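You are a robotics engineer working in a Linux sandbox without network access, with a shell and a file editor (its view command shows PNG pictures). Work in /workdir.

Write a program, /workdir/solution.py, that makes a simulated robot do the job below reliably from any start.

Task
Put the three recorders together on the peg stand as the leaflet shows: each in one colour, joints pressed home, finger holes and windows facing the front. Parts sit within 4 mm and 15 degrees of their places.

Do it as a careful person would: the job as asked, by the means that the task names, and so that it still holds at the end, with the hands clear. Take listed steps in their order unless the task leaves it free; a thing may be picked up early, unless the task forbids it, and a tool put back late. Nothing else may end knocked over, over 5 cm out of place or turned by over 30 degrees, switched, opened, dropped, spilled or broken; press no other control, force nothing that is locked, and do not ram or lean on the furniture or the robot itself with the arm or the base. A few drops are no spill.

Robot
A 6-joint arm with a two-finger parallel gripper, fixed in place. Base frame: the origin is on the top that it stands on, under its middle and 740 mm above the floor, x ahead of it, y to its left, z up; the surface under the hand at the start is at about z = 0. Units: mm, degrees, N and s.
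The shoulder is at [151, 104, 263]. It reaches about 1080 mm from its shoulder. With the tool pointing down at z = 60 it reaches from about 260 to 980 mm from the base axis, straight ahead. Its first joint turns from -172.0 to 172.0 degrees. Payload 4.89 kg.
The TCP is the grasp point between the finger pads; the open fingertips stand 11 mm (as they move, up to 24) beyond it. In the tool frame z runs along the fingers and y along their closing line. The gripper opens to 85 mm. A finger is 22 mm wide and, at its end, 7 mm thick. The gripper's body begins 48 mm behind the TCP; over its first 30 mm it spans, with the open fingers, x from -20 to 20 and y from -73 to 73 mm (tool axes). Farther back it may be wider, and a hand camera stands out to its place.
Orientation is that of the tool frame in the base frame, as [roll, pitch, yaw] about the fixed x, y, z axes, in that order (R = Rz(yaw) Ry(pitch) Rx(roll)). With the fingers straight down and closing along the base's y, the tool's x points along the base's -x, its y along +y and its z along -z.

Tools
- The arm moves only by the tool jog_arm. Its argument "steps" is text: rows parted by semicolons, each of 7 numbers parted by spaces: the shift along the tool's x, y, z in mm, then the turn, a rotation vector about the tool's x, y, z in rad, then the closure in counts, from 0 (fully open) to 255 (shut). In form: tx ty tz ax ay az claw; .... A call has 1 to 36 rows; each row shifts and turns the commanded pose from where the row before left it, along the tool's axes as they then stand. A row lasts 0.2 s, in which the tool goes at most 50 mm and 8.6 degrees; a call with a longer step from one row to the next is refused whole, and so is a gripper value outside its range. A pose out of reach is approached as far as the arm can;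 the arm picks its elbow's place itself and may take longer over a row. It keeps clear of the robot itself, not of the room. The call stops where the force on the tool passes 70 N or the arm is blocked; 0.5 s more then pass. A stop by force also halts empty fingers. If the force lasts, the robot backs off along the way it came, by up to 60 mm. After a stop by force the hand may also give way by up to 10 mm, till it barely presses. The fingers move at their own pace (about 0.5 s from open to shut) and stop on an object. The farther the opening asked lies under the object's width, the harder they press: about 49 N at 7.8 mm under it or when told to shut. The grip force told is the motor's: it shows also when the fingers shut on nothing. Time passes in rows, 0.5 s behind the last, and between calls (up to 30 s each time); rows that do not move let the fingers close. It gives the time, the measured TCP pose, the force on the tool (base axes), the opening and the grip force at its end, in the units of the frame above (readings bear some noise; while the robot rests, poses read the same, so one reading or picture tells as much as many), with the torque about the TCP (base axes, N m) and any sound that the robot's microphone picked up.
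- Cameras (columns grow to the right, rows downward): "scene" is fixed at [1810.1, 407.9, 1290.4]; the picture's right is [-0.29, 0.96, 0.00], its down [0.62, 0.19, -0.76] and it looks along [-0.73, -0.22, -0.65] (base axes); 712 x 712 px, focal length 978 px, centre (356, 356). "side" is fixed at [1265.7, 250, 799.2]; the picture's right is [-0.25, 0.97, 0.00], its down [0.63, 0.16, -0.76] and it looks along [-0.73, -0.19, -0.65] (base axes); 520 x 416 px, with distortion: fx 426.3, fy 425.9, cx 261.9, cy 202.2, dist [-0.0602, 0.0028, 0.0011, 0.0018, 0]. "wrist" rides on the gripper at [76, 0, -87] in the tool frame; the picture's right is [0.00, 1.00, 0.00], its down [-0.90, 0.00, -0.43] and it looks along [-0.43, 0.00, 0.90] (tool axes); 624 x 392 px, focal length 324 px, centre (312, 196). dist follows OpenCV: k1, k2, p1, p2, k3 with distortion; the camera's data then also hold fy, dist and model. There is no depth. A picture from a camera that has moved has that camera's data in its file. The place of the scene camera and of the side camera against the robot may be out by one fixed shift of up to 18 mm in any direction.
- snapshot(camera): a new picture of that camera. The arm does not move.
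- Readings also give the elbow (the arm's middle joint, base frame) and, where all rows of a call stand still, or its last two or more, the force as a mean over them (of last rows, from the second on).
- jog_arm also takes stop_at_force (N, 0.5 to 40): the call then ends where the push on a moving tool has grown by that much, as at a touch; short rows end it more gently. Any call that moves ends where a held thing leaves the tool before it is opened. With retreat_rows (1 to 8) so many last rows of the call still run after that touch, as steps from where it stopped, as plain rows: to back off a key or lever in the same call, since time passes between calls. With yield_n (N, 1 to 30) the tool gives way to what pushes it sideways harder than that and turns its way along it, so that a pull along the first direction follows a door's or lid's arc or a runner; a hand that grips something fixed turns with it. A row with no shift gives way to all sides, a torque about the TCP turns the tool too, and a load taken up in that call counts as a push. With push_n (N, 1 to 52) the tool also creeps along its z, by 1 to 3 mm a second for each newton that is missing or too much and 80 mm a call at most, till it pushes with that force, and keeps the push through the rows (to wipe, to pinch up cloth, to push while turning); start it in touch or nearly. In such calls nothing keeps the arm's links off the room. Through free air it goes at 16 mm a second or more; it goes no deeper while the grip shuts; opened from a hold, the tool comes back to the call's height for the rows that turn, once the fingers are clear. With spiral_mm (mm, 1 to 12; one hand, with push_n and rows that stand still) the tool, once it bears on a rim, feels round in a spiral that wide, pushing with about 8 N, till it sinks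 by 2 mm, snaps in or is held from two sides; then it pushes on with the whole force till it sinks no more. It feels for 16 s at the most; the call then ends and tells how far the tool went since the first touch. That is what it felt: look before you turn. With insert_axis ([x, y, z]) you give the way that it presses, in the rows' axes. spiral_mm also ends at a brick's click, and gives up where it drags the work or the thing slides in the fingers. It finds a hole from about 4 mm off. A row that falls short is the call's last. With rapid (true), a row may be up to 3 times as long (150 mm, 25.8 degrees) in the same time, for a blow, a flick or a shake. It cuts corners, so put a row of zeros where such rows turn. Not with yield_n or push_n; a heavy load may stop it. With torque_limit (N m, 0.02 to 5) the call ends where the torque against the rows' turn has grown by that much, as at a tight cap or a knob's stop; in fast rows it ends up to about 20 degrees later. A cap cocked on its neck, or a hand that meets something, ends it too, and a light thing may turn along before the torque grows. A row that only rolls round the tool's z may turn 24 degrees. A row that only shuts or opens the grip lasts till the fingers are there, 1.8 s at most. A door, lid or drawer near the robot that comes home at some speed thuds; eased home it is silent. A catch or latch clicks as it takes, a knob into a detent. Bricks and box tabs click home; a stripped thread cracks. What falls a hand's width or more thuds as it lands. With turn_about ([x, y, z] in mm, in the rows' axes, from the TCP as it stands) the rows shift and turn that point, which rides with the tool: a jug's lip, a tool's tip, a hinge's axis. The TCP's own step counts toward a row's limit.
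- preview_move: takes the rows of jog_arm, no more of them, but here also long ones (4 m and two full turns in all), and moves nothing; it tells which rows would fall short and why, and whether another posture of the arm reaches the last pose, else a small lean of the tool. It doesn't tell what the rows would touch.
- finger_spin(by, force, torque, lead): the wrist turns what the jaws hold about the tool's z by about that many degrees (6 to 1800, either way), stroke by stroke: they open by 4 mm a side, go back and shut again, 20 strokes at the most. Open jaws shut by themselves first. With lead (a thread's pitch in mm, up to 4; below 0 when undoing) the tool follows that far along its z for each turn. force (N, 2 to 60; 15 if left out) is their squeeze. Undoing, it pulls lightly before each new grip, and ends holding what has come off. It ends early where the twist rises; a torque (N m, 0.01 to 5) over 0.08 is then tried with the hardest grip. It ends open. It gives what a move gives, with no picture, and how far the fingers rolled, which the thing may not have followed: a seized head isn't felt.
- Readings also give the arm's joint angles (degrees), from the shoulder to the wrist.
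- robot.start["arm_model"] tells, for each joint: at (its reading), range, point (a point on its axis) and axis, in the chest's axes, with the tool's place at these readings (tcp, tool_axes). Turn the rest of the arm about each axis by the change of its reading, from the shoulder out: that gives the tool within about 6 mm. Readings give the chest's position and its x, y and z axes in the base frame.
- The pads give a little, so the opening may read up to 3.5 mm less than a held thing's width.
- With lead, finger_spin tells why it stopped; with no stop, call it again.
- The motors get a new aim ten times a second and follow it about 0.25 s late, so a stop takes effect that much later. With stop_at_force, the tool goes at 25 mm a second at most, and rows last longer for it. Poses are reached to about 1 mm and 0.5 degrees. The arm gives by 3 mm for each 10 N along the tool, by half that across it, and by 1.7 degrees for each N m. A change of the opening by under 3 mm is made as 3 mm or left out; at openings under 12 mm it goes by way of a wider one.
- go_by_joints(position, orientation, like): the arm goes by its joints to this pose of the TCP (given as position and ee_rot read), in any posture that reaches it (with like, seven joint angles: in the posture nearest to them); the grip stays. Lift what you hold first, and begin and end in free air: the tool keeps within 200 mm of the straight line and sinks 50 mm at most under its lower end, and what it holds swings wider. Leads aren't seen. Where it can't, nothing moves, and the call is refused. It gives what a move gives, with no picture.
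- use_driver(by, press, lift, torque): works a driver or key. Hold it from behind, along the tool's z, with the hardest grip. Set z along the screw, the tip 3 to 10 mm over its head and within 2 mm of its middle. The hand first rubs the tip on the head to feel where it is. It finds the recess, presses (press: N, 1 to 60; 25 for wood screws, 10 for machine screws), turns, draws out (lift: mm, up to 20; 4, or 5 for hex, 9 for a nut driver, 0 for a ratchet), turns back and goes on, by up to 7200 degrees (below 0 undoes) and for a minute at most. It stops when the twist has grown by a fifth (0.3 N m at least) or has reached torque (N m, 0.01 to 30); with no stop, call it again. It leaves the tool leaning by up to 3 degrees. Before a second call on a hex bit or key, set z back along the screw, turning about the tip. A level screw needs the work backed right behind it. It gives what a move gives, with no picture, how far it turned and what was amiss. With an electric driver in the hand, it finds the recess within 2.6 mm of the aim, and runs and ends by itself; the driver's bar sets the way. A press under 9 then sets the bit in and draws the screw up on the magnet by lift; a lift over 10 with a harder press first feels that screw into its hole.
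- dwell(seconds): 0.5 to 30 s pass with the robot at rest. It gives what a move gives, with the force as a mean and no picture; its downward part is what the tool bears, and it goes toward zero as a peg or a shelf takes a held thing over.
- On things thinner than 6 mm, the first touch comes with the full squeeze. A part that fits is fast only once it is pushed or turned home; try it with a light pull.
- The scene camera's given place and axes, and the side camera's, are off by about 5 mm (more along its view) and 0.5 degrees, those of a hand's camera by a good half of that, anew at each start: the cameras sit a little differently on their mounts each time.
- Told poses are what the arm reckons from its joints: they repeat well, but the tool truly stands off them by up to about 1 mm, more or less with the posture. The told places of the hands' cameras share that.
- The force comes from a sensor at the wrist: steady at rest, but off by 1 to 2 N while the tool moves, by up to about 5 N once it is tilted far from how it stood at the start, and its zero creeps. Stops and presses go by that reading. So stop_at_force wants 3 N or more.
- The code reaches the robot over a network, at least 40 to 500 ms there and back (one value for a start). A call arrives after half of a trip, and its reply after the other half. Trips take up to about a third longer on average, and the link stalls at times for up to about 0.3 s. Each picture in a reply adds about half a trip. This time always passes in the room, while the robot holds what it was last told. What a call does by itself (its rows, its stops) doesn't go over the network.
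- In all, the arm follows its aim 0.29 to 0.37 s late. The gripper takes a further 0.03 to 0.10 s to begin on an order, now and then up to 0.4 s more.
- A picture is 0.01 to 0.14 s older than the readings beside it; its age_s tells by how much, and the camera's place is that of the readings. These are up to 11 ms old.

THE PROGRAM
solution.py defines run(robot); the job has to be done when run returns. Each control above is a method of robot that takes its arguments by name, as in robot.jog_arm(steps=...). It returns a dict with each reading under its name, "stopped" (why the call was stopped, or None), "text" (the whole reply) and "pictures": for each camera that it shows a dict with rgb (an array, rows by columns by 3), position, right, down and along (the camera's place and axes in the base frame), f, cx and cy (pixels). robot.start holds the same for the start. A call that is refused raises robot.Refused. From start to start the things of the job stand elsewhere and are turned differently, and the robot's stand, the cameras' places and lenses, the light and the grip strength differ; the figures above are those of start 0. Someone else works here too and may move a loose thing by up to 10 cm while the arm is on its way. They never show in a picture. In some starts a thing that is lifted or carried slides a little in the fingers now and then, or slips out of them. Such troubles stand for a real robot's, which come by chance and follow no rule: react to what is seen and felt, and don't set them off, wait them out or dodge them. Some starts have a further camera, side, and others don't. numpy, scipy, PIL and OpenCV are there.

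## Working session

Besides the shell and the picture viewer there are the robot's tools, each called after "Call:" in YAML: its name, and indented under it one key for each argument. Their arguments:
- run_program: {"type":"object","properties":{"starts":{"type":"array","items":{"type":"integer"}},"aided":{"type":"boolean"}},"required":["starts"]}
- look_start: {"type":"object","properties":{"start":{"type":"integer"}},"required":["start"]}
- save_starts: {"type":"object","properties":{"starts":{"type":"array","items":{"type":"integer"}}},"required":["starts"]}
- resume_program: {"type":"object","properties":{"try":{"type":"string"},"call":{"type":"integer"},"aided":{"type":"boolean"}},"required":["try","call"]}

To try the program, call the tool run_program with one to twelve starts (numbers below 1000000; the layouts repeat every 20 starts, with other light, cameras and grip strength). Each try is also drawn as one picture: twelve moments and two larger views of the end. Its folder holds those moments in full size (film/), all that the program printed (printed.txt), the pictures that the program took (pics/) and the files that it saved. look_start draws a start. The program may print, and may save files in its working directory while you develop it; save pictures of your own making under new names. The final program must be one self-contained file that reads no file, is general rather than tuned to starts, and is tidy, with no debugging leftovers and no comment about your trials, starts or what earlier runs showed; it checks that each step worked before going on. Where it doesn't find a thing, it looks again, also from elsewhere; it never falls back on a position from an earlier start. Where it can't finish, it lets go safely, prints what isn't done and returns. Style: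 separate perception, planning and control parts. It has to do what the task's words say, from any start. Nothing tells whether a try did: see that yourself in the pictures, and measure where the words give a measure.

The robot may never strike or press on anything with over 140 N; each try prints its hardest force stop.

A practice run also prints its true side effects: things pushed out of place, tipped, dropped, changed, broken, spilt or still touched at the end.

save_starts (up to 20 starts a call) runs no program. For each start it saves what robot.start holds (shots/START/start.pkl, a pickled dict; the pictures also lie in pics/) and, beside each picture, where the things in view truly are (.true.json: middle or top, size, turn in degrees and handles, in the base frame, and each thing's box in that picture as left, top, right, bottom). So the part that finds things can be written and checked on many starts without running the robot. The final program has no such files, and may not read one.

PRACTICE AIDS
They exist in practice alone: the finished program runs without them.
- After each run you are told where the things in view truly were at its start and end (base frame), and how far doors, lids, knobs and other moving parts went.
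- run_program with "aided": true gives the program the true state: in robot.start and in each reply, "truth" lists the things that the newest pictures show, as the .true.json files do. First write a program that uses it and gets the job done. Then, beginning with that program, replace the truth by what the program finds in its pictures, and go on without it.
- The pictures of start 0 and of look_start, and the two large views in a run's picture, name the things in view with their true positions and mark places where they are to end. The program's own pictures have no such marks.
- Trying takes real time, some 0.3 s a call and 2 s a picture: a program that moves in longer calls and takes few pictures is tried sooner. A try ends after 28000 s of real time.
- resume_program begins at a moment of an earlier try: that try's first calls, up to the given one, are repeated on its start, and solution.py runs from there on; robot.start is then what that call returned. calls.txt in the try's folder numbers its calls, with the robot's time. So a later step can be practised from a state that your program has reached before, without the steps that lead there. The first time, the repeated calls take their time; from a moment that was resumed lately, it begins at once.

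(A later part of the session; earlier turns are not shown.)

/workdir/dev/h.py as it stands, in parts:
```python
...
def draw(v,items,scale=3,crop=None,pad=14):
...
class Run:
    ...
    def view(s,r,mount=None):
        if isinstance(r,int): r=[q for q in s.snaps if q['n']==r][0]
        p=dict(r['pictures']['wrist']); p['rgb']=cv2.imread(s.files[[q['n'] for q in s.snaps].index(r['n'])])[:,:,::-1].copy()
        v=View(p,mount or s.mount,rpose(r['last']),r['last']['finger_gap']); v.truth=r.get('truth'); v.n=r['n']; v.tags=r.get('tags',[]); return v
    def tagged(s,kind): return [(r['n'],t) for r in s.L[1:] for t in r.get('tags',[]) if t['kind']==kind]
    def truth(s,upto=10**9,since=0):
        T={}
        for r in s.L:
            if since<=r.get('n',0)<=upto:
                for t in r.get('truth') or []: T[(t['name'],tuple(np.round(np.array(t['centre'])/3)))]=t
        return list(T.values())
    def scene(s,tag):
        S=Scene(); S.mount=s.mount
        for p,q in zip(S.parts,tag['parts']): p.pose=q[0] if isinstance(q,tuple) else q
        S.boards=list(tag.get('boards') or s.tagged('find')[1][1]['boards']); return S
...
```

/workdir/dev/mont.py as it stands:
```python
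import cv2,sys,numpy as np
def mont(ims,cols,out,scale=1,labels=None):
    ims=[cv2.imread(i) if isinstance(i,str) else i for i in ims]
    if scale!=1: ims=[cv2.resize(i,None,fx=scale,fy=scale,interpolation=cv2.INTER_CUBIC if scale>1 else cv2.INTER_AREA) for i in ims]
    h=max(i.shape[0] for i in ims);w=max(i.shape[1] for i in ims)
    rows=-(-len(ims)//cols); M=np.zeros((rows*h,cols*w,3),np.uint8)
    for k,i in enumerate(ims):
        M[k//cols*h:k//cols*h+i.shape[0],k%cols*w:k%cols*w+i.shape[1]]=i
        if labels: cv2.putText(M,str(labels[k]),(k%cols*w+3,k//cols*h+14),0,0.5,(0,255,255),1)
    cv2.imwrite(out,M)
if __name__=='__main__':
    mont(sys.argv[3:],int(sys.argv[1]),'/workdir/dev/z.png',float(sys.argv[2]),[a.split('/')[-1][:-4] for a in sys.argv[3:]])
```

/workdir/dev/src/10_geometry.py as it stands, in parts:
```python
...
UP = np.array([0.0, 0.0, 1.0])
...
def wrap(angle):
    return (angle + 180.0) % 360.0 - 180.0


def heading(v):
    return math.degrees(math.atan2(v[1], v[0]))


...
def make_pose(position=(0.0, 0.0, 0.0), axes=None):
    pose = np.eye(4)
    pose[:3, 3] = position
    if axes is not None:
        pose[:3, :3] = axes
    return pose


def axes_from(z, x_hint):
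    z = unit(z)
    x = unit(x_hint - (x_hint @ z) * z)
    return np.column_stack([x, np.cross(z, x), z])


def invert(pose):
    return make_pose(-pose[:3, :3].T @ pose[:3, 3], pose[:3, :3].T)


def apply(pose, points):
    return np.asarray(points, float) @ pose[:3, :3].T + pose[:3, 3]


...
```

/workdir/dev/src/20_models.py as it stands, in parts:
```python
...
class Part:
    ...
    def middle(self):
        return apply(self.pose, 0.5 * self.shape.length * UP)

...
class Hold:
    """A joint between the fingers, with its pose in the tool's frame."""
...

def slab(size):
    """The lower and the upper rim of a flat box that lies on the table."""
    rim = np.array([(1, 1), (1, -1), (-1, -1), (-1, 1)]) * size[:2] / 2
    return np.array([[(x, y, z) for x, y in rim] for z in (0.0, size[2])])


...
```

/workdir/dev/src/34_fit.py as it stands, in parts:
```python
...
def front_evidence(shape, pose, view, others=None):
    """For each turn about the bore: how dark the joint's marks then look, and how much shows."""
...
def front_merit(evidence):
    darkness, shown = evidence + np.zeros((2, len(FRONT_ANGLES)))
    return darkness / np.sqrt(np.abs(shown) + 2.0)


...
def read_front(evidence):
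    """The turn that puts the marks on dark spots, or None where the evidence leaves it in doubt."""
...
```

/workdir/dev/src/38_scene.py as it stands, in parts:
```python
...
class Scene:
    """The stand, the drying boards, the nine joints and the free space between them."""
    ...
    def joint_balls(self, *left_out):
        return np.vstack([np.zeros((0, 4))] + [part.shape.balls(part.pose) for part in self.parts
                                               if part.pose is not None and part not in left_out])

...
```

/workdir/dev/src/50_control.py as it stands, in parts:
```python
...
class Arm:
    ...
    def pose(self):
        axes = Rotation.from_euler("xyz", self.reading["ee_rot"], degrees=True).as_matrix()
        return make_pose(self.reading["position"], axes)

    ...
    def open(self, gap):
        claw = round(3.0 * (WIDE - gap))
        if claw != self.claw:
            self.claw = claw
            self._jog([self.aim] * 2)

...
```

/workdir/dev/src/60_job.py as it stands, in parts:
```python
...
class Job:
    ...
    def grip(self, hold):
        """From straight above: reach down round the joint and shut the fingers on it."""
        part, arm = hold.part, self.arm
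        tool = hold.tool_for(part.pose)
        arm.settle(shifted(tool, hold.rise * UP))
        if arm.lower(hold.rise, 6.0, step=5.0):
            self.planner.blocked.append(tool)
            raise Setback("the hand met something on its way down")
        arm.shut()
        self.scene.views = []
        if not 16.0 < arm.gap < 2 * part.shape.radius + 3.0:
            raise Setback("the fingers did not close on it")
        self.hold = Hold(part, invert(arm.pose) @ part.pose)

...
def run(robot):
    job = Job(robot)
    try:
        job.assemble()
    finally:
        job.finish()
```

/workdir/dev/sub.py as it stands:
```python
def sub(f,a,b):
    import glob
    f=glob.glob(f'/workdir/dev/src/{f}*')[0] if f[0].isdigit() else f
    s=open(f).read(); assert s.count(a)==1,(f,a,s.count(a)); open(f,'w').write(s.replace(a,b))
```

```bash
cd /workdir; cat > dev/l.sh <<'E'
#!/bin/bash
# usage: l.sh pattern run...
p=$1; shift
for r in "$@"; do echo "== $r"; grep -E "$p" /workdir/runs/${r#runs/}/log.txt | sed -e 's/ joint//' -e 's/  */ /g' -e 's/\[ /[/g' -e 's/<run_path>.//' | cut -c1-${W:-150}; done
E
chmod +x dev/l.sh; tail -22 runs/013_start29/log.txt | cut -c1-170; dev/l.sh "RECOVER|EVENT|righting|parking|harder|feel_for|joints|STAND" 013_start24 013_start30 013_start29; dev/l.sh "sight red foot" 013_start23 | head -12
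```

```text
    step(*parts)
    ~~~~^^^^^^^^
  File "solution.py", line 1847, in mount
    self.fetch(part)
    ~~~~~~~~~~^^^^^^
  File "solution.py", line 1752, in fetch
    self.stand_up(part)
    ~~~~~~~~~~~~~^^^^^^
  File "solution.py", line 1744, in stand_up
    hold = self.planner.righting_grasp(part)
  File "solution.py", line 1938, in new
    if after: after(self, r, b, time.process_time() - t0, *a, **k)
              ~~~~~^^^^^^^^^^^^^^^^^^^^^^^^^^^^^^^^^^^^^^^^^^^^^^^
  File "solution.py", line 1956, in <lambda>
    wrap_(Planner, 'righting_grasp', lambda s, r, b, dt, part: say('righting', part, r and hs(r), f'{dt:.1f}s'))
                                                                                           ~~^^^
  File "solution.py", line 1947, in hs
    t = invert(h.offset); return f"tcp{t[:3,3]} az{heading(t[:3,1]) + 90:.0f} lean{math.degrees(math.asin(-t[2,0])):.0f}"
                                                                                                ~~~~~~~~~^^^^^^^^^
ValueError: math domain error

[338 t809] END ['ivory head joint'] [-3.1 -0.9  3.4  0.1 -0.1 -0.2]
== 013_start24
[4 t10] STAND [539. -414.7 0. ] yaw-83 tilt0.0
[35 t94]s 10.9s 
[133 t325] harder ivory head False 8.7s
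[230 t547] harder ivory head False 8.2s
[315 t744]s 0.9s 
[315 t744] parking None 0.0s
[315 t744] parking None 0.0s
[315 t744] parking None 0.0s
[315 t744] parking None 0.0s
[315 t744] parking None 0.0s
[315 t744] parking None 0.0s
[315 t744] parking None 0.0s
[315 t744] parking None 0.0s
[315 t744] righting ivory head tcp[-0.4 12. 14.4] az92 lean70 4.7s
[330 t773] parking None 0.0s
[330 t773] parking [578.3 -245. 17.6] yaw130 tilt90.0 0.1s
[350 t818]s 0.8s 
[350 t818] parking [627.3 -203.8 0. ] yaw0 tilt0.0 0.0s
[350 t818] righting ivory head tcp[-7.8 9.1 70. ] az131 lean45 1.0s
[365 t846] parking [627.3 -203.8 0. ] yaw0 tilt0.0 0.1s
== 013_start30
[4 t10] STAND [421.3 -397.5 0. ] yaw23 tilt0.0
[36 t96]s 9.6s 
[140 t315] harder ivory head False 5.6s
[140 t315] harder blue head False 5.1s
[238 t527] harder ivory head False 4.2s
[238 t527] harder blue head False 4.7s
[286 t630]s 0.7s 
[286 t630] parking [692.5 -156.3 0. ] yaw80 tilt0.0 0.1s
[286 t630] righting ivory head tcp[-11.9 -1.6 58. ] az188 lean45 2.0s
[298 t652] parking [692.5 -156.3 0. ] yaw80 tilt0.0 0.1s
[362 t799]s 0.7s 
[362 t799] parking None 0.0s
[362 t799] parking None 0.0s
[362 t799] parking None 0.0s
[362 t799] parking None 0.0s
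[362 t799] parking None 0.0s
[362 t799] parking None 0.0s
[362 t799] righting blue head tcp[-18.9 -1.8 52.9] az185 lean75 2.9s
[377 t825] parking None 0.0s
[377 t825] parking [756.5 -36.3 17.6] yaw90 tilt90.0 0.3s
[398 t874]s 0.7s 
[398 t874] parking [692.5 -36.3 0. ] yaw0 tilt0.0 0.1s
[398 t874] righting blue head tcp[-12. -0. 70.] az180 lean45 1.2s
[414 t906] parking [692.5 -36.3 0. ] yaw0 tilt0.0 0.1s
== 013_start29
[2 t5] STAND [439.6 113.6 0. ] yaw-40 tilt0.0
[33 t96]s 10.7s 
[125 t305] harder red head False 6.4s
[125 t305] harder ivory head False 4.3s
[220 t530] harder red head False 5.2s
[220 t530] harder ivory head False 4.4s
[266 t635]s 0.7s 
[266 t635] parking [645.8 -94.7 0. ] yaw80 tilt0.0 0.0s
[266 t635] righting red head tcp[-4.2 11.2 106. ] az111 lean45 2.7s
[281 t668] parking [645.8 -94.7 0. ] yaw80 tilt0.0 0.1s
[337 t800]s 0.9s 
[337 t800] parking None 0.0s
[337 t800] parking None 0.0s
[337 t800] parking [285.8 -364.7 0. ] yaw180 tilt0.0 1.9s
 hold = self.planner.righting_grasp(part)
 wrap_(Planner, 'righting_grasp', lambda s, r, b, dt, part: say('righting', part, r and hs(r), f'{dt:.1f}s'))
== 013_start23
[35 t108] sight red foot [619. 309.8 12. ] yaw-7 tilt0.5 s0.89 False ERR[0.1 0.1 0. ] y-130 T0
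[37 t116] sight red foot [618.7 309.4 11.9] yaw-5 tilt0.6 s0.67 False ERR[-0.1 -0.3 -0.1] y-128 T0
[40 t132] sight red foot [619.6 309.8 12. ] yaw1 tilt0.6 s0.71 False ERR[0.8 0.1 -0. ] y-122 T0
[43 t143] sight red foot [618.9 309.4 12. ] yaw6 tilt0.6 s0.74 False ERR[0. -0.3 -0. ] y-117 T0
[45 t148] sight red foot [619.1 309.6 12. ] yaw2 tilt0.5 s0.82 False ERR[0.3 -0.2 -0. ] y-121 T0
[48 t160] sight red foot [619.3 309.6 12. ] yaw0 tilt0.6 s0.85 False ERR[0.5 -0.1 0. ] y-123 T0
[50 t164] sight red foot [619.4 308.7 12. ] yaw6 tilt0.6 s0.91 False ERR[0.5 -1.1 0. ] y-117 T0
[53 t174] sight red foot [618.6 309.4 12. ] yaw33 tilt0.7 s0.69 False ERR[-0.1 -0.4 -0. ] y-90 T0
[55 t178] sight red foot [618.9 309. 11.9] yaw29 tilt0.7 s0.80 False ERR[0.2 -0.8 -0.1] y-94 T0
[57 t183] sight red foot [618.7 309.3 11.9] yaw28 tilt0.7 s0.66 False ERR[0. -0.4 -0.1] y-95 T0
[59 t186] sight red foot [618.2 309.5 12. ] yaw34 tilt0.7 s0.83 False ERR[-0.5 -0.3 -0. ] y-89 T0
```

```bash
cd /workdir && export OMP_NUM_THREADS=1 OPENBLAS_NUM_THREADS=1 && cat > dev/v_sight.py <<'E'
exec(open('/workdir/dev/h.py').read())
R=Run(sys.argv[1]); k=int(sys.argv[2]); ims=[];lab=[]
for n,t in [x for x in R.tagged('sight') if x[1]['part']==k][:int(sys.argv[3])]:
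    v=R.view(n); S=R.scene(t); p=S.parts[k]; pose=t['pose'] if t['pose'] is not None else t['guess']
    tt=min([x for x in R.truth(n) if p.shape.name in x['name']],key=lambda x:np.linalg.norm(np.array(x['centre'][:2])-pose[:2,3])); f=tt['yaw']-90
    m=front_merit(front_evidence(p.shape,make_pose(pose[:3,3]),v,S.joint_balls(p)))
    ims.append(draw(v,[(p.shape.rings,pose)],crop=300)); lab.append(f"{n} az{wrap(heading(v.position-pose[:3,3])-f):.0f} true{m[int(f%360/2)]:.1f} max{m.max():.1f}@{wrap(2*m.argmax()-f):.0f}")
mont(ims,5,'dev/z.png',1,lab)
E
python dev/v_sight.py 013_start23 0 10
```

```text
(no output)
```

View /workdir/dev/z.png

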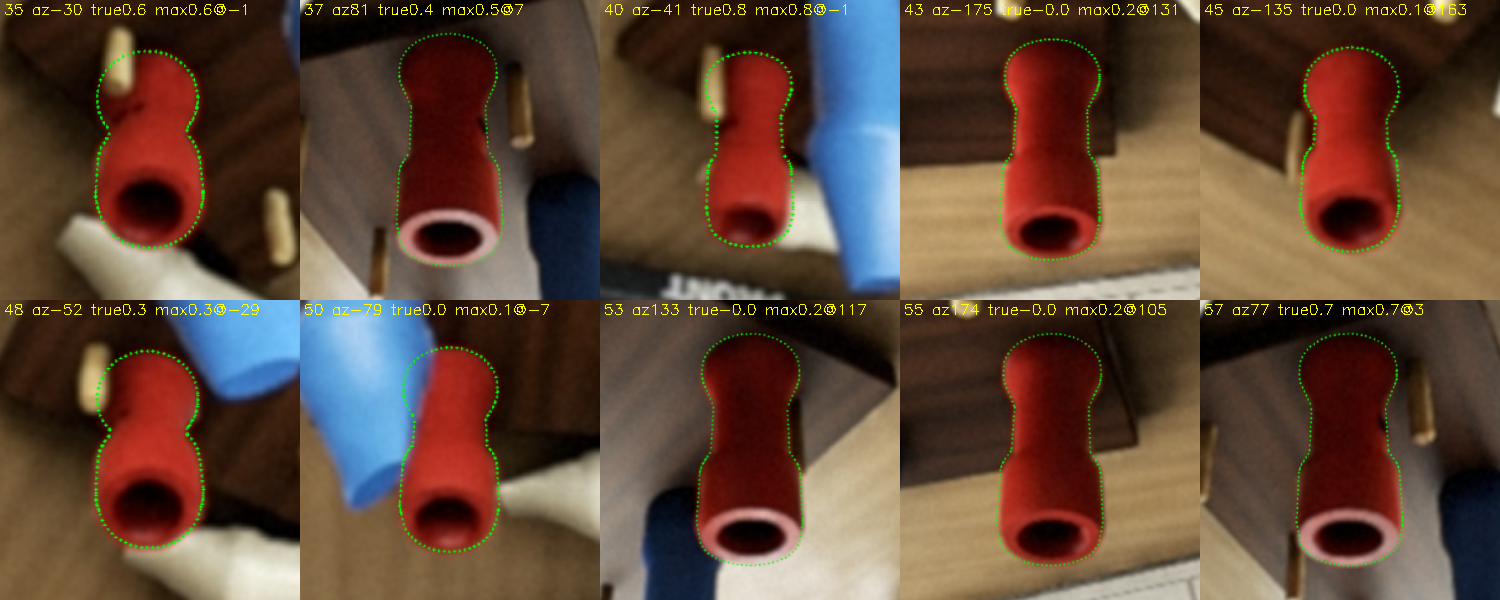

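```bash
cd /workdir && export OMP_NUM_THREADS=1 OPENBLAS_NUM_THREADS=1 && cat > dev/b_held2.py <<'E'
exec(open('/workdir/dev/h.py').read())
def one(name):
    R=Run(name); o=name[3:]
    for n,t in R.tagged('held'):
        v=R.view(n); S=Scene(); p=S.parts[t['part']]; pose=v.tool@t['guess']
        if pose[2,2]<.9: continue
        m=apply(pose,p.shape.length/2*UP); tt=min([x for x in v.truth if p.shape.name in x['name']],key=lambda x:np.linalg.norm(x['centre']-m))
        e=front_evidence(p.shape,pose,v); f=read_front(e); tr=wrap(tt['yaw']-90-heading(pose[:3,0])); az=heading(apply(invert(pose),v.position))
        o+=f" |{p.colour[0]+p.shape.name[0]} a{az:.0f} t{tr:.0f} m{front_merit(e).max():.0f}"+('' if f is None else f' E{wrap(f-tr):.0f}')
    return o
if __name__=='__main__':
    import multiprocessing as mp; cv2.setNumThreads(1)
    for l in mp.Pool(2).imap(one,[a.split('/')[-1] for a in sys.argv[1:]]): print(l)
E
python dev/b_held2.py runs/010* runs/013* runs/011_start{1,8,11}; grep -h mounted runs/013*/log.txt | sed -e 's/.*mounted //' -e 's/ joint//' -e 's/  */ /g' -e 's/ERR\[.*\]//' | awk '{printf "%s; ", $0}' | sed -e 's/red /r/g;s/ivory /i/g;s/blue /b/g;s/foot/f/g;s/middle/m/g;s/head/h/g;s/turn //g' | python -c "
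import sys,re
for s in sys.stdin.read().split('; '):
    m=re.match(r'(\w+) \[(.*)\] (\S+) s(\S+) +y(\S+)',s)
    if m: print(m[1],'z'+m[2].split()[-1], 'E'+('None' if m[3]=='None' else '%.0f'%(float(m[3])+float(m[5]))),end=' | ')
    else: print(s,end=' | ')
"
```

```text
_start0 |rf a30 t-1 m8 E0 |if a78 t-1 m1 |bf a180 t0 m0 |rm a11 t1 m18 E-3 |im a0 t0 m15 E2 |bm a1 t1 m21 E5 |rh a1 t1 m14 E0 |ih a-0 t1 m14 E-2 |bh a7 t0 m15 E2
_start23 |if a155 t0 m0 |bf a-174 t-8 m0 |ih a-163 t16 m0 |im a-0 t8 m12 E-2 |bm a-0 t3 m10 E4 |ih a-1 t-1 m9 E-3 |bh a0 t3 m9 E4
_start24 |rf a42 t-2 m11 E-1 |rf a42 t-1 m11 E-2 |if a72 t-1 m1 |bf a-180 t1 m0 |rm a36 t-0 m7 E3 |im a0 t-1 m15 E3 |bm a0 t-7 m19 E-1 |rh a-0 t-1 m5 E3 |bh a-0 t0 m10 E1 |ih a131 t-1 m2 |ih a0 t-5 m12 E2
_start29 |rf a2 t-1 m14 E3 |if a-4 t-0 m13 E1 |bf a27 t-0 m7 E6 |rm a9 t0 m16 E-0 |im a10 t1 m21 E3 |bm a3 t2 m17 E0 |bh a3 t1 m13 E-2 |rh a112 t-2 m0 |rh a3 t-0 m9 E-3
_start30 |rf a2 t-2 m4 E1 |if a74 t-0 m0 |bf a-166 t2 m0 |rm a80 t4 m0 |im a2 t1 m16 E-3 |bm a3 t-0 m14 E2 |rh a2 t-1 m14 E-1 |ih a-171 t-2 m0 |ih a2 t1 m13 E0 |bh a-179 t3 m8 |bh a3 t0 m12 E3
_start1 |rf a-159 t-1 m0 |rf a-131 t2 m0 |if a67 t-2 m3 E5 |bf a-179 t0 m0 |rm a49 t0 m7 E0 |im a0 t-0 m20 E-1 |bm a7 t-1 m17 E4
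_start8 |rf a30 t-1 m9 E2 |if a-12 t1 m9 E-1 |bf a174 t1 m0 |rm a12 t1 m15 E1 |im a-0 t0 m17 E2 |bm a0 t-0 m15 E5
_start11 |rf a7 t-1 m8 E-0 |if a157 t2 m0 |bf a115 t-1 m0 |bf a115 t-1 m0 |rm a13 t1 m16 E-4 |im a1 t1 m18 E1 |bm a2 t0 m16 E3 |ih a105 t1 m2 E41 |rh a1 t0 m13 E-0 |ih a1 t-1 m12 E-1
if z1.4 E1 | bf z0.2 E2 | if z1.9 E1 | im z0.5 E1 | if z2. E1 | im z0.6 E2 | bf z2. E1 | bm z0.6 E1 | if z1.5 E2 | im z2.9 E2 | ih z2.4 E1 | bf z0.8 E2 | bm z-2.1 ENone | bm z0. E4 | bh z1.8 E0 | rf z-0.2 E2 | if z-0.2 E2 | bf z-1.1 E2 | rf z-2.9 E2 | rm z-2.9 E5 | if z0.4 E3 | im z0.2 E5 | bf z-1.8 E1 | bm z-2.8 E-1 | rf z-2.1 E2 | rm z0.1 E2 | rh z-1.7 E6 | bf z-1.8 E0 | bm z0.2 E-0 | bh z-1.7 E1 | if z-1.1 E5 | im z1.5 ENone | im z1.2 ENone | im z0.5 E-3 | ih z-0.9 E3 | rf z-0.8 E0 | if z-0.6 E-0 | bf z-0.8 E2 | rf z-0.3 E-1 | rm z-1.8 E-1 | if z0.6 E0 | im z-0.5 E-2 | bf z0. E0 | bm z-0.9 E-2 | bf z0.2 E0 | bm z-2.6 E-4 | bh z-0. E-3 | rf z0.2 E0 | rm z-1.5 E-2 | rh z-1.2 E-2 | rf z-1. E-1 | if z0.3 E0 | bf z-0.7 E1 | rf z1. E1 | rm z-0.8 E-4 | if z1.9 E0 | im z-0.1 E-2 | bf z1.1 E0 | bm z-1.5 E-0 | rf z0.2 E-0 | rm z-3. E-6 | rh z-1.5 E-4 | if z2.3 E-1 | im z-2.5 ENone | im z-1.3 E-8 | ih z0.8 E-2 | bf z1.1 E-1 | bm z-2.7 E-4 | bh z-0.7 E-2 |  | 
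```

```bash
cd /workdir && export OMP_NUM_THREADS=1 OPENBLAS_NUM_THREADS=1 && cat > dev/e.py <<'E'
import sys; sys.path.insert(0,'/workdir/dev')
from sub import sub
sub('20','''def slab(size):''','''def centred(offset):
    """A joint's pose in the tool's frame once the pads have drawn it into their middle."""
    flat = np.array([1.0, 0.0, 1.0])
    return make_pose(flat * offset[:3, 3], axes_from(flat * offset[:3, 2], offset[:3, 0]))


def slab(size):''')
sub('60','Hold(part, invert(arm.pose) @ part.pose)','Hold(part, centred(invert(arm.pose) @ part.pose))')
sub('/workdir/dev/b_held2.py',"pose=v.tool@t['guess']","pose=v.tool@centred(t['guess'])")
sub('/workdir/dev/b_held2.py',"""        o+=f" |{p.colour[0]+p.shape.name[0]} a{az:.0f} t{tr:.0f} m{front_merit(e).max():.0f}\"""","""        if f is not None: o+=f" |{p.colour[0]+p.shape.name[0]} y{t['guess'][1,3]:.1f}\"""")
E
python dev/e.py; python dev/b_held2.py runs/010* runs/013* runs/011_start{1,8,11}
```

```text
_start0 |rf y-0.1 E0 |rm y-0.3 E-1 |im y0.4 E1 |bm y0.6 E1 |rh y-0.2 E0 |ih y-0.4 E1 |bh y0.1 E-0
_start23 |im y-1.0 E2 |bm y0.9 E-0 |ih y-1.1 E1 |bh y0.4 E2
_start24 |rf y-0.0 E-0 |rf y0.0 E-2 |rm y0.6 E2 |im y0.2 E2 |bm y-0.4 E1 |rh y0.4 E2 |bh y-0.1 E1 |ih y-0.0 E1
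_start29 |rf y0.1 E3 |if y-0.0 E1 |bf y0.8 E1 |rm y-0.1 E0 |im y0.8 E-0 |bm y0.0 E0 |bh y-1.1 E1 |rh y-0.6 E-1
_start30 |rf y-0.6 E4 |im y-1.4 E2 |bm y-0.7 E3 |rh y-0.7 E2 |ih y-0.1 E1 |bh y0.8 E1
_start1 |if y0.8 E0 |rm y0.6 E-2 |im y-0.5 E1 |bm y0.6 E1
_start8 |rf y0.0 E2 |if y-0.3 E1 |rm y-0.4 E2 |im y-0.0 E1 |bm y1.5 E-0
_start11 |rf y-0.0 E0 |rm y-0.6 E-1 |im y0.8 E-1 |bm y0.8 E-1 |rh y0.2 E-0 |ih y-0.8 E-0
```

```bash
cd /workdir; wc -l dev/src/*; cat dev/build.sh; cat dev/x_log.py
```

```text
  114 dev/src/10_geometry.py
  173 dev/src/20_models.py
  101 dev/src/30_view.py
  129 dev/src/32_stand.py
  182 dev/src/34_fit.py
  178 dev/src/36_detect.py
  230 dev/src/38_scene.py
   96 dev/src/40_kinematics.py
  229 dev/src/44_planner.py
  119 dev/src/50_control.py
  359 dev/src/60_job.py
 1910 total
#!/bin/bash
# usage: build.sh [tail.py]
cd /workdir; cat dev/src/*.py > solution.py; [ -n "$1" ] && cat $1 >> solution.py; python -c "import ast;ast.parse(open('/workdir/solution.py').read())"


# ---- dev logging ----
import pickle, time, traceback
_run = run
def run(robot):
    f = open('log.txt', 'w'); log = []; st = {'r': robot.start, 'n': 0, 'truth': []}
    np.set_printoptions(precision=1, suppress=True, linewidth=220)
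    def say(*a): print(f"[{st['n']} t{st['r']['t']:.0f}]", *a, file=f); f.flush()
    def strip(r):
        r = dict(r); r['pictures'] = {k: {a: b for a, b in v.items() if a != 'rgb'} for k, v in (r.get('pictures') or {}).items()}; return r
    class R:
        start = robot.start; Refused = robot.Refused
        def __getattr__(s, name):
            def call(**k):
                st['n'] += 1
                r = getattr(robot, name)(**k); e = strip(r); e.update(n=st['n'], call=name, args=k)
                if name == 'snapshot': e['last'] = strip(st['r']); st['truth'] = r.get('truth') or []
                else: st['r'] = r
                if r.get('stopped') and not k.get('stop_at_force') or r.get('heard') not in (None, '', 'snap') or 'left' in str(r.get('stopped')): say('EVENT', r.get('stopped'), r.get('heard'), r['position'], r['finger_gap'])
                log.append(e); return r
            return call
    def ps(p): return 'None' if p is None else f"{p[:3,3]} yaw{heading(p[:3,0]):.0f} tilt{angle_between(p[:3,2],UP):.1f}"
    def terr(part, pose):
        c = [t for t in st['truth'] or [] if part.shape.name + ' joint' in t['name']]
        if not c or pose is None: return ''
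        m = apply(pose, part.shape.length / 2 * UP); t = min(c, key=lambda t: np.linalg.norm(m - t['centre']))
        return f"ERR{m - t['centre']} y{wrap(heading(pose[:3,0]) - t['yaw'] + 90):.0f} T{t['tilt']}"
    def wrap_(cls, name, after=None, before=None):
        old = getattr(cls, name)
        def new(self, *a, **k):
            b = before(self, *a, **k) if before else None
            t0 = time.process_time(); r = old(self, *a, **k)
            if after: after(self, r, b, time.process_time() - t0, *a, **k)
            return r
        setattr(cls, name, new)
    global fit_outline
    _fo = fit_outline
    def fit_outline(*a, **k):
        r = _fo(*a, **k); st['score'] = r[1]; st['scores'] = st.get('scores', [])[-3:] + [r[1]]; return r
    def tag(**k): log[-1].setdefault('tags', []).append(k)
    def hs(h): 
        t = invert(h.offset); return f"tcp{t[:3,3]} az{heading(t[:3,1]) + 90:.0f} lean{math.degrees(math.asin(-t[2,0])):.0f}"
    wrap_(Scene, 'find_boards', lambda s, r, b, dt, *a: say('boards', [ps(p) for p in s.boards], f'{dt:.1f}s'))
    wrap_(Scene, 'find_joints', lambda s, r, b, dt, *a: (st.update(quiet=0), say('joints', f'{dt:.1f}s', *[f"\n    {p} {ps(p.pose)} front={p.front_known} {terr(p, p.pose)}" for p in b if p.pose is not None], '\n    missing', len(s.missing()))),
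          lambda s, *a: (st.update(quiet=1), tag(kind='find', centre=a[0], views=len(s.views), boards=list(s.boards), parts=[(p.pose, p.mounted) for p in s.parts]), s.missing())[2])
    wrap_(Scene, 'sight', lambda s, r, b, dt, part, view: st.get('quiet') or (tag(kind='sight', part=s.parts.index(part), guess=b, pose=r, parts=[p.pose for p in s.parts]), say('sight', part, ps(r), f"s{st['score']:.2f}", part.front_known, terr(part, r))), lambda s, part, view: part.pose.copy())
    wrap_(Scene, 'sight_held', lambda s, r, b, dt, hold, view: (tag(kind='held', part=s.parts.index(hold.part), guess=b, offset=hold.offset, parts=[p.pose for p in s.parts]), say('held', hold.part, r, f"s{np.array(st['scores'][-3:]) * 10} dots{view.dots}", (hold.offset - b)[:3, 3], b[:3, :3] @ turn_between(b, hold.offset), terr(hold.part, view.tool @ b), '->', terr(hold.part, view.tool @ hold.offset))), lambda s, hold, view: hold.offset.copy())
    wrap_(Scene, 'sight_mounted', lambda s, r, b, dt, part, view: (tag(kind='mounted', part=s.parts.index(part), parts=[p.pose for p in s.parts]), say('mounted', part, None if r[0] is None else (r[0] - s.seat(part))[:3, 3], 'turn', r[1] and round(r[1], 1), f"s{st['score']:.2f}", terr(part, s.seat(part)))))
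    wrap_(StandTracker, 'update', lambda s, r, b, dt, v: len(s.stays) > b and say('STAND', ps(s.pose)), lambda s, v: len(s.stays))
    wrap_(Planner, 'mounting_grasp', lambda s, r, b, dt, part: say('grasp', part, r and hs(r), f'{dt:.1f}s'))
    wrap_(Planner, 'righting_grasp', lambda s, r, b, dt, part: say('righting', part, r and hs(r), f'{dt:.1f}s'))
    wrap_(Planner, 'gets_harder', lambda s, r, b, dt, part: say('harder', part, r, f'{dt:.1f}s'))
    wrap_(Scene, 'find_leaflet', lambda s, r, b, dt: say('leaflet', ps(s.leaflet)))
    wrap_(Scene, 'sight_lying', lambda s, r, b, dt, part, view: (tag(kind='lying', part=s.parts.index(part), guess=b, pose=r, parts=[p.pose for p in s.parts]), say('lying', part, ps(r), f"s{st['score']:.2f}", terr(part, r))), lambda s, part, view: part.pose.copy())
    wrap_(Planner, '_place', lambda s, r, b, dt, *a: say('parking', ps(r), f'{dt:.1f}s'))
    def feel(name):
        def after(s, r, b, dt, *a, **k):
            j = st['job']; h = j.hold
            say('  ', name, np.array(a), r, 'F', np.array(s.reading['force']), f"gap{s.gap}", f"short{j.shortfall():.1f}" if h else s.pose[:3, 3] - s.aim[:3, 3], s.reading.get('heard') or '', s.reading['text'][-300:] if name == 'feel_for_hole' else '')
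        return after
    for n in ('lower', 'bear_down', 'feel_for_hole', 'shut'): wrap_(Arm, n, feel(n))
    wrap_(Job, '__init__', lambda s, *a: st.update(job=s))
    wrap_(Job, 'recover', None, lambda s: say('RECOVER', traceback.format_exc().strip().split('\n')[-1]))
    try: _run(R())
    except Exception: say('CRASH', traceback.format_exc())
    say('END', [str(p) for p in st['job'].scene.parts if not p.mounted], st['job'].scene.mount.error)
    pickle.dump([strip(robot.start)] + log, open('log.pkl', 'wb')); f.close()
```

```bash
cd /workdir; cat dev/src/60_job.py
```

```text
# ======================================================================================
# The job
# ======================================================================================

ATTEMPTS = 7
TURN_LIMIT = 8.0    # a recorder with a joint whose front is off by more is turned right
HEIGHT_LIMIT = 2.5  # a joint that stands higher over its seat is pressed again


class Job:
    def __init__(self, robot):
        self.arm = Arm(robot)
        self.scene = Scene()
        self.kinematics = Kinematics(robot.start)
        self.planner = Planner(self.kinematics, self.scene)
        self.troubles = (Setback, robot.Refused)
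        self.hold = None

    # ---- Going and looking ----

    def go(self, goal):
        route = self.planner.route(self.arm.aim, goal, self.arm.gap, self.hold)
        if route is None:
            raise Setback("no route leads there")
        self.arm.follow(route)

    def reaches(self, viewpoint):
        """Try to go to a viewpoint; tells whether the camera got there."""
        if viewpoint is None:
            return False
        try:
            self.go(viewpoint)
        except self.troubles:
            return False
        return True

    def look(self):
        view = View(self.arm.picture(), self.scene.mount, self.arm.pose, self.arm.gap)
        self.scene.take_in(view)
        return view

    def look_around(self, centre, height, offset, count=5):
        """Go round a place, beginning at the nearer end of the ring, and yield the pictures."""
        poses = self.planner.ring(centre, height, offset, count)
        ways = [abs(self.kinematics.joints(pose) - self.arm.joints).max() for pose in poses]
        for pose in poses if ways[:1] < ways[-1:] else reversed(poses):
            if self.reaches(self.planner.above(pose, self.arm.gap, self.hold)):
                yield self.look()

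    def find_stand(self, near):
        for place in self.planner.stations(near):
            if any(view.dots >= 2 for view in self.look_around(place, 440.0, 0.0, 4)):
                return
        raise Setback("the peg stand is nowhere to be seen")

    def examine(self, centres, height=390.0):
        """Look at places from all sides, for boards, joints and free space."""
        self.arm.open(WIDE)
        views = [view for centre in centres for view in self.look_around(centre, height, height / 3)]
        for centre in centres:
            self.scene.find_boards(centre, 300.0)
        self.scene.find_joints(centres)
        for view in views:
            self.scene.carve(view)

    def survey(self):
        scene = self.scene
        self.find_stand(self.arm.pose[:3, 3])
        views = list(self.look_around(scene.stand.pose[:3, 3], 400.0, 100.0))
        if sum(view.dots >= 2 for view in views) < 2:
            raise Setback("the peg stand does not show well")
        centre = scene.stand.pose[:3, 3]
        scene.space = FreeSpace(centre, views)
        scene.find_boards(centre, 620.0)
        scene.find_leaflet()
        examined = [centre]
        for spare in self.planner.stations(centre)[:7]:
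            if scene.missing():
                boards = [pose[:3, 3] for pose in scene.boards
                          if cdist([pose[:3, 3]], examined).min() > 100.0]
                places = sorted(boards, key=self.kinematics.bearing) or [spare]
                self.examine(places)
                examined += places
        for view in views:
            scene.carve(view)

    def search(self, part):
        """Find a joint anew: from close by where it was last seen, then farther and farther off."""
        scene = self.scene
        part.lose()
        scene.views = []
        first = (scene.stand.pose[:3, 3] if part.last_seen is None else part.last_seen) * [1, 1, 0]
        for place, height in [(first, 240.0)] + [(p, 390.0) for p in self.planner.stations(first)[:6]]:
            self.examine([place], height)
            if part.pose is not None:
                return
        raise Setback("it is nowhere to be seen")

    def find_front(self, part):
        """Look at a standing joint from the likeliest sides until its holes show."""
        target = part.pose[:3, 3] + part.shape.marks[0][0] * UP
        untried = np.ones(len(FRONT_ANGLES), bool)
        while not part.front_known:
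            if not untried.any():
                part.lose()
                raise Setback("its holes do not show")
            azimuth = FRONT_ANGLES[untried][np.argmax(front_promise(part.evidence)[untried])]
            untried &= np.abs(wrap(FRONT_ANGLES - azimuth)) > 25.0
            if self.reaches(self.planner.close_view(target, azimuth, part)):
                self.confirm(part)

    def confirm(self, part):
        """Check in a new picture that a loose joint is where it was, and refine its pose."""
        sight = self.scene.sight if part.upright else self.scene.sight_lying
        pose = sight(part, self.look())
        if pose is None:
            part.lose()
            raise Setback("it is no longer where it was")
        part.pose = pose

    # ---- Taking and leaving ----

    def grip(self, hold):
        """From straight above: reach down round the joint and shut the fingers on it."""
        part, arm = hold.part, self.arm
        tool = hold.tool_for(part.pose)
        arm.settle(shifted(tool, hold.rise * UP))
        if arm.lower(hold.rise, 6.0, step=5.0):
            self.planner.blocked.append(tool)
            raise Setback("the hand met something on its way down")
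        arm.shut()
        self.scene.views = []
        if not 16.0 < arm.gap < 2 * part.shape.radius + 3.0:
            raise Setback("the fingers did not close on it")
        self.hold = Hold(part, centred(invert(arm.pose) @ part.pose))

    def take(self, hold):
        part, arm = hold.part, self.arm
        self.go(self.planner.above(hold.tool_for(part.pose), WIDE))
        arm.open(AJAR)
        self.confirm(part)
        arm.follow([shifted(hold.tool_for(part.pose), hold.rise * UP)], step=25.0)
        self.confirm(part)
        unloaded = arm.weigh()
        try:
            self.grip(hold)
        finally:
            part.lose()
        arm.follow([shifted(arm.aim, 8.0 * UP)], step=4.0)
        if unloaded - arm.weigh() > 3.0:
            arm.follow([shifted(arm.aim, -8.0 * UP)], step=4.0)
            self.hold = None
            raise Setback("something else comes up with it")
        arm.follow([shifted(arm.aim, 37.0 * UP)], step=12.0)

    def hover(self, pose):
        """Bring the held joint over a pose and see how it sits in the fingers."""
        self.go(self.planner.above(self.hold.tool_for(pose), self.arm.gap, self.hold))
        view = self.look()
        if not self.arm.holding:
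            raise Setback("it slipped out of the fingers")
        self.scene.sight_held(self.hold, view)
        return view

    def release(self, unloaded):
        """Let go of a joint that rests on something, and rise clear of it."""
        hold, arm = self.hold, self.arm
        arm.ease_off(unloaded)
        hold.part.pose = arm.pose @ hold.offset
        self.hold, self.scene.views = None, []
        arm.open(AJAR)
        arm.follow([shifted(arm.aim, hold.rise * UP)], step=15.0)

    def put_down(self):
        """Leave the held joint on a bare part of the table, standing if the hold allows it."""
        hold, arm = self.hold, self.arm
        pose = self.planner.standing_place(hold, hold.part.last_seen)
        if pose is None:
            pose = self.planner.lying_place(hold, hold.part.last_seen)
        if pose is None:
            raise Setback("there is no room to put it down")
        self.hover(pose)
        arm.settle(shifted(hold.tool_for(pose), 25.0 * UP))
        unloaded = arm.push
        if not arm.lower(40.0, 3.5, step=1.5) or not arm.holding:
            raise Setback("it did not meet the table")
        self.release(unloaded)
        hold.part.pose = pose

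    def stand_up(self, part):
        """See to it that the joint is found and stands upright."""
        if self.hold is not None:
            self.put_down()
        for _ in range(3):
            if part.pose is None or not part.upright:
                self.search(part)
            if part.upright:
                return
            hold = self.planner.righting_grasp(part)
            if hold is None:
                raise Setback("it lies where the hand cannot take it")
            self.take(hold)
            self.put_down()
        raise Setback("it does not stay upright")

    def fetch(self, part):
        self.stand_up(part)
        self.find_front(part)
        hold = self.planner.mounting_grasp(part)
        if hold is None:
            raise Setback("it stands where the hand cannot take it")
        self.take(hold)
        self.hold.fits_seat = True

    # ---- Fitting ----

    def shortfall(self):
        """How far the held joint still is above its place, unless it has slid in the fingers."""
        return (self.arm.pose @ self.hold.offset)[2, 3] - self.hold.part.shape.home

    def enters(self, unloaded):
        """With the held joint in touch: whether it is in its seat's mouth or a push gets it in."""
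        entered = max(self.hold.part.shape.travel - 3.0, self.shortfall() - 4.5)
        for _ in range(8):
            if self.shortfall() < entered or self.arm.push - unloaded > 20.0:
                break
            self.arm.bear_down(2.5)
        return self.arm.holding and self.shortfall() < entered

    def engage(self):
        """Set the held joint into the mouth of its seat; gives the force read while unloaded."""
        hold, arm, scene = self.hold, self.arm, self.scene
        shape = hold.part.shape
        if not self.hover(scene.seat(hold.part)).dots:
            self.find_stand(scene.stand.pose[:3, 3])
        if np.linalg.norm((hold.tool_for(scene.seat(hold.part)) - arm.pose)[:2, 3]) > 8.0:
            self.hover(scene.seat(hold.part))
        start = max(shape.travel, PEG_TOP - shape.home) + 18.0
        arm.settle(shifted(hold.tool_for(scene.seat(hold.part)), start * UP))
        unloaded = arm.push
        if not arm.lower(start - shape.travel + 14.0, 4.0) or not arm.holding:
            raise Setback("it did not meet its seat")
        if not self.enters(unloaded):
            arm.ease_off(unloaded)
            arm.feel_for_hole()
            if not self.enters(unloaded):
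                raise Setback("it did not enter its seat")
        return unloaded

    def press_home(self, unloaded):
        """Push the held joint down until it snaps in or will go no farther, and let go of it."""
        arm, part = self.arm, self.hold.part
        arm.lower(max(self.shortfall(), 1.0), 25.0, step=5.0)
        for _ in range(40):
            push = arm.push - unloaded
            if arm.snapped or push > (part.shape.firm if self.shortfall() < 2.0 else 58.0):
                break
            arm.bear_down(3.0)
        part.mounted, part.felt_home = True, arm.snapped
        self.release(unloaded)
        part.pose = self.scene.seat(part)

    def inspect(self, part):
        """A mounted joint's height over its seat and its turn off the front, as far as they show."""
        target = self.scene.seat(part)[:3, 3] + part.shape.marks[0][0] * UP
        height = None
        for side in (0, 30, -30):
            front = heading(self.scene.stand.pose[:3, 0])
            if self.reaches(self.planner.close_view(target, front + side, part)):
                pose, turn = self.scene.sight_mounted(part, self.look())
                height = height if pose is None else pose[2, 3] - part.shape.home
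                if turn is not None:
                    return height, turn
        return height, None

    def true_up(self, part):
        """Look at a newly mounted joint and those under it; press and turn what is not right."""
        for _ in range(3):
            heights, turns = zip(*[self.inspect(joint) for joint in self.scene.below(part) + [part]])
            if heights[-1] is None and not part.felt_home:
                part.lose()
                raise Setback("it does not show on the stand")
            height = 0.0 if part.felt_home else max(heights[-1], 0.0)
            turns = [turn for turn in turns if turn is not None] or [0.0]
            twist = -(max(turns) + min(turns)) / 2 * (np.abs(turns).max() > TURN_LIMIT)
            if height < HEIGHT_LIMIT and abs(twist) < 3.0:
                return
            part.pose = shifted(self.scene.seat(part), height * UP)
            hold = self.planner.mounting_grasp(part)
            if hold is None:
                return
            self.go(self.planner.above(hold.tool_for(part.pose), self.arm.gap))
            self.arm.open(AJAR)
            unloaded = self.arm.push
            self.grip(hold)
            self.arm.follow([self.hold.tool_for(spun(part.pose, twist))])
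            self.press_home(unloaded)

    def mount(self, part):
        if not part.mounted:
            if self.hold is None or self.hold.part is not part or not self.hold.fits_seat:
                self.fetch(part)
            self.press_home(self.engage())
        self.true_up(part)

    # ---- The whole ----

    def recover(self):
        """After a setback: rise out of any touch, and note a joint that has left the fingers."""
        arm = self.arm
        if self.hold is not None and not arm.holding:
            self.hold.part.last_seen = arm.pose[:3, 3]
            self.hold = None
        with contextlib.suppress(*self.troubles):
            if self.hold is None:
                arm.open(max(AJAR, arm.gap))
            arm.follow([self.planner.above(arm.aim, arm.gap, self.hold)], step=15.0)

    def attempt(self, step, *parts):
        """Do a step, going back to it after setbacks; tells whether it was done."""
        for _ in range(ATTEMPTS):
            try:
                step(*parts)
                return True
            except self.troubles as trouble:
                print(*parts, trouble, sep=": ")
                self.recover()
        return False

    def assemble(self):
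        scene = self.scene
        if not self.attempt(self.survey):
            return
        for shape in SHAPES:
            for part in scene.parts if shape is not FOOT else ():
                if part.pose is not None and not part.upright and self.planner.gets_harder(part):
                    self.attempt(self.stand_up, part)
            ready = [part for part in scene.parts if part.shape is shape
                     and all(lower.mounted for lower in scene.below(part))]
            for part in sorted(ready, key=lambda part: part.pose is None or not part.upright):
                self.attempt(self.mount, part)

    def finish(self):
        """Leave whatever is still held, take the hand away and tell what is not done."""
        if self.hold is not None:
            self.attempt(lambda: self.hold is None or self.put_down())
        arm = self.arm
        self.reaches(self.kinematics.within_reach(shifted(arm.aim, (480.0 - arm.aim[2, 3]) * UP)))
        for part in self.scene.parts:
            if not part.mounted:
                print(f"Not done: the {part} is not on the stand.")


def run(robot):
    job = Job(robot)
    try:
        job.assemble()
    finally:
        job.finish()
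```

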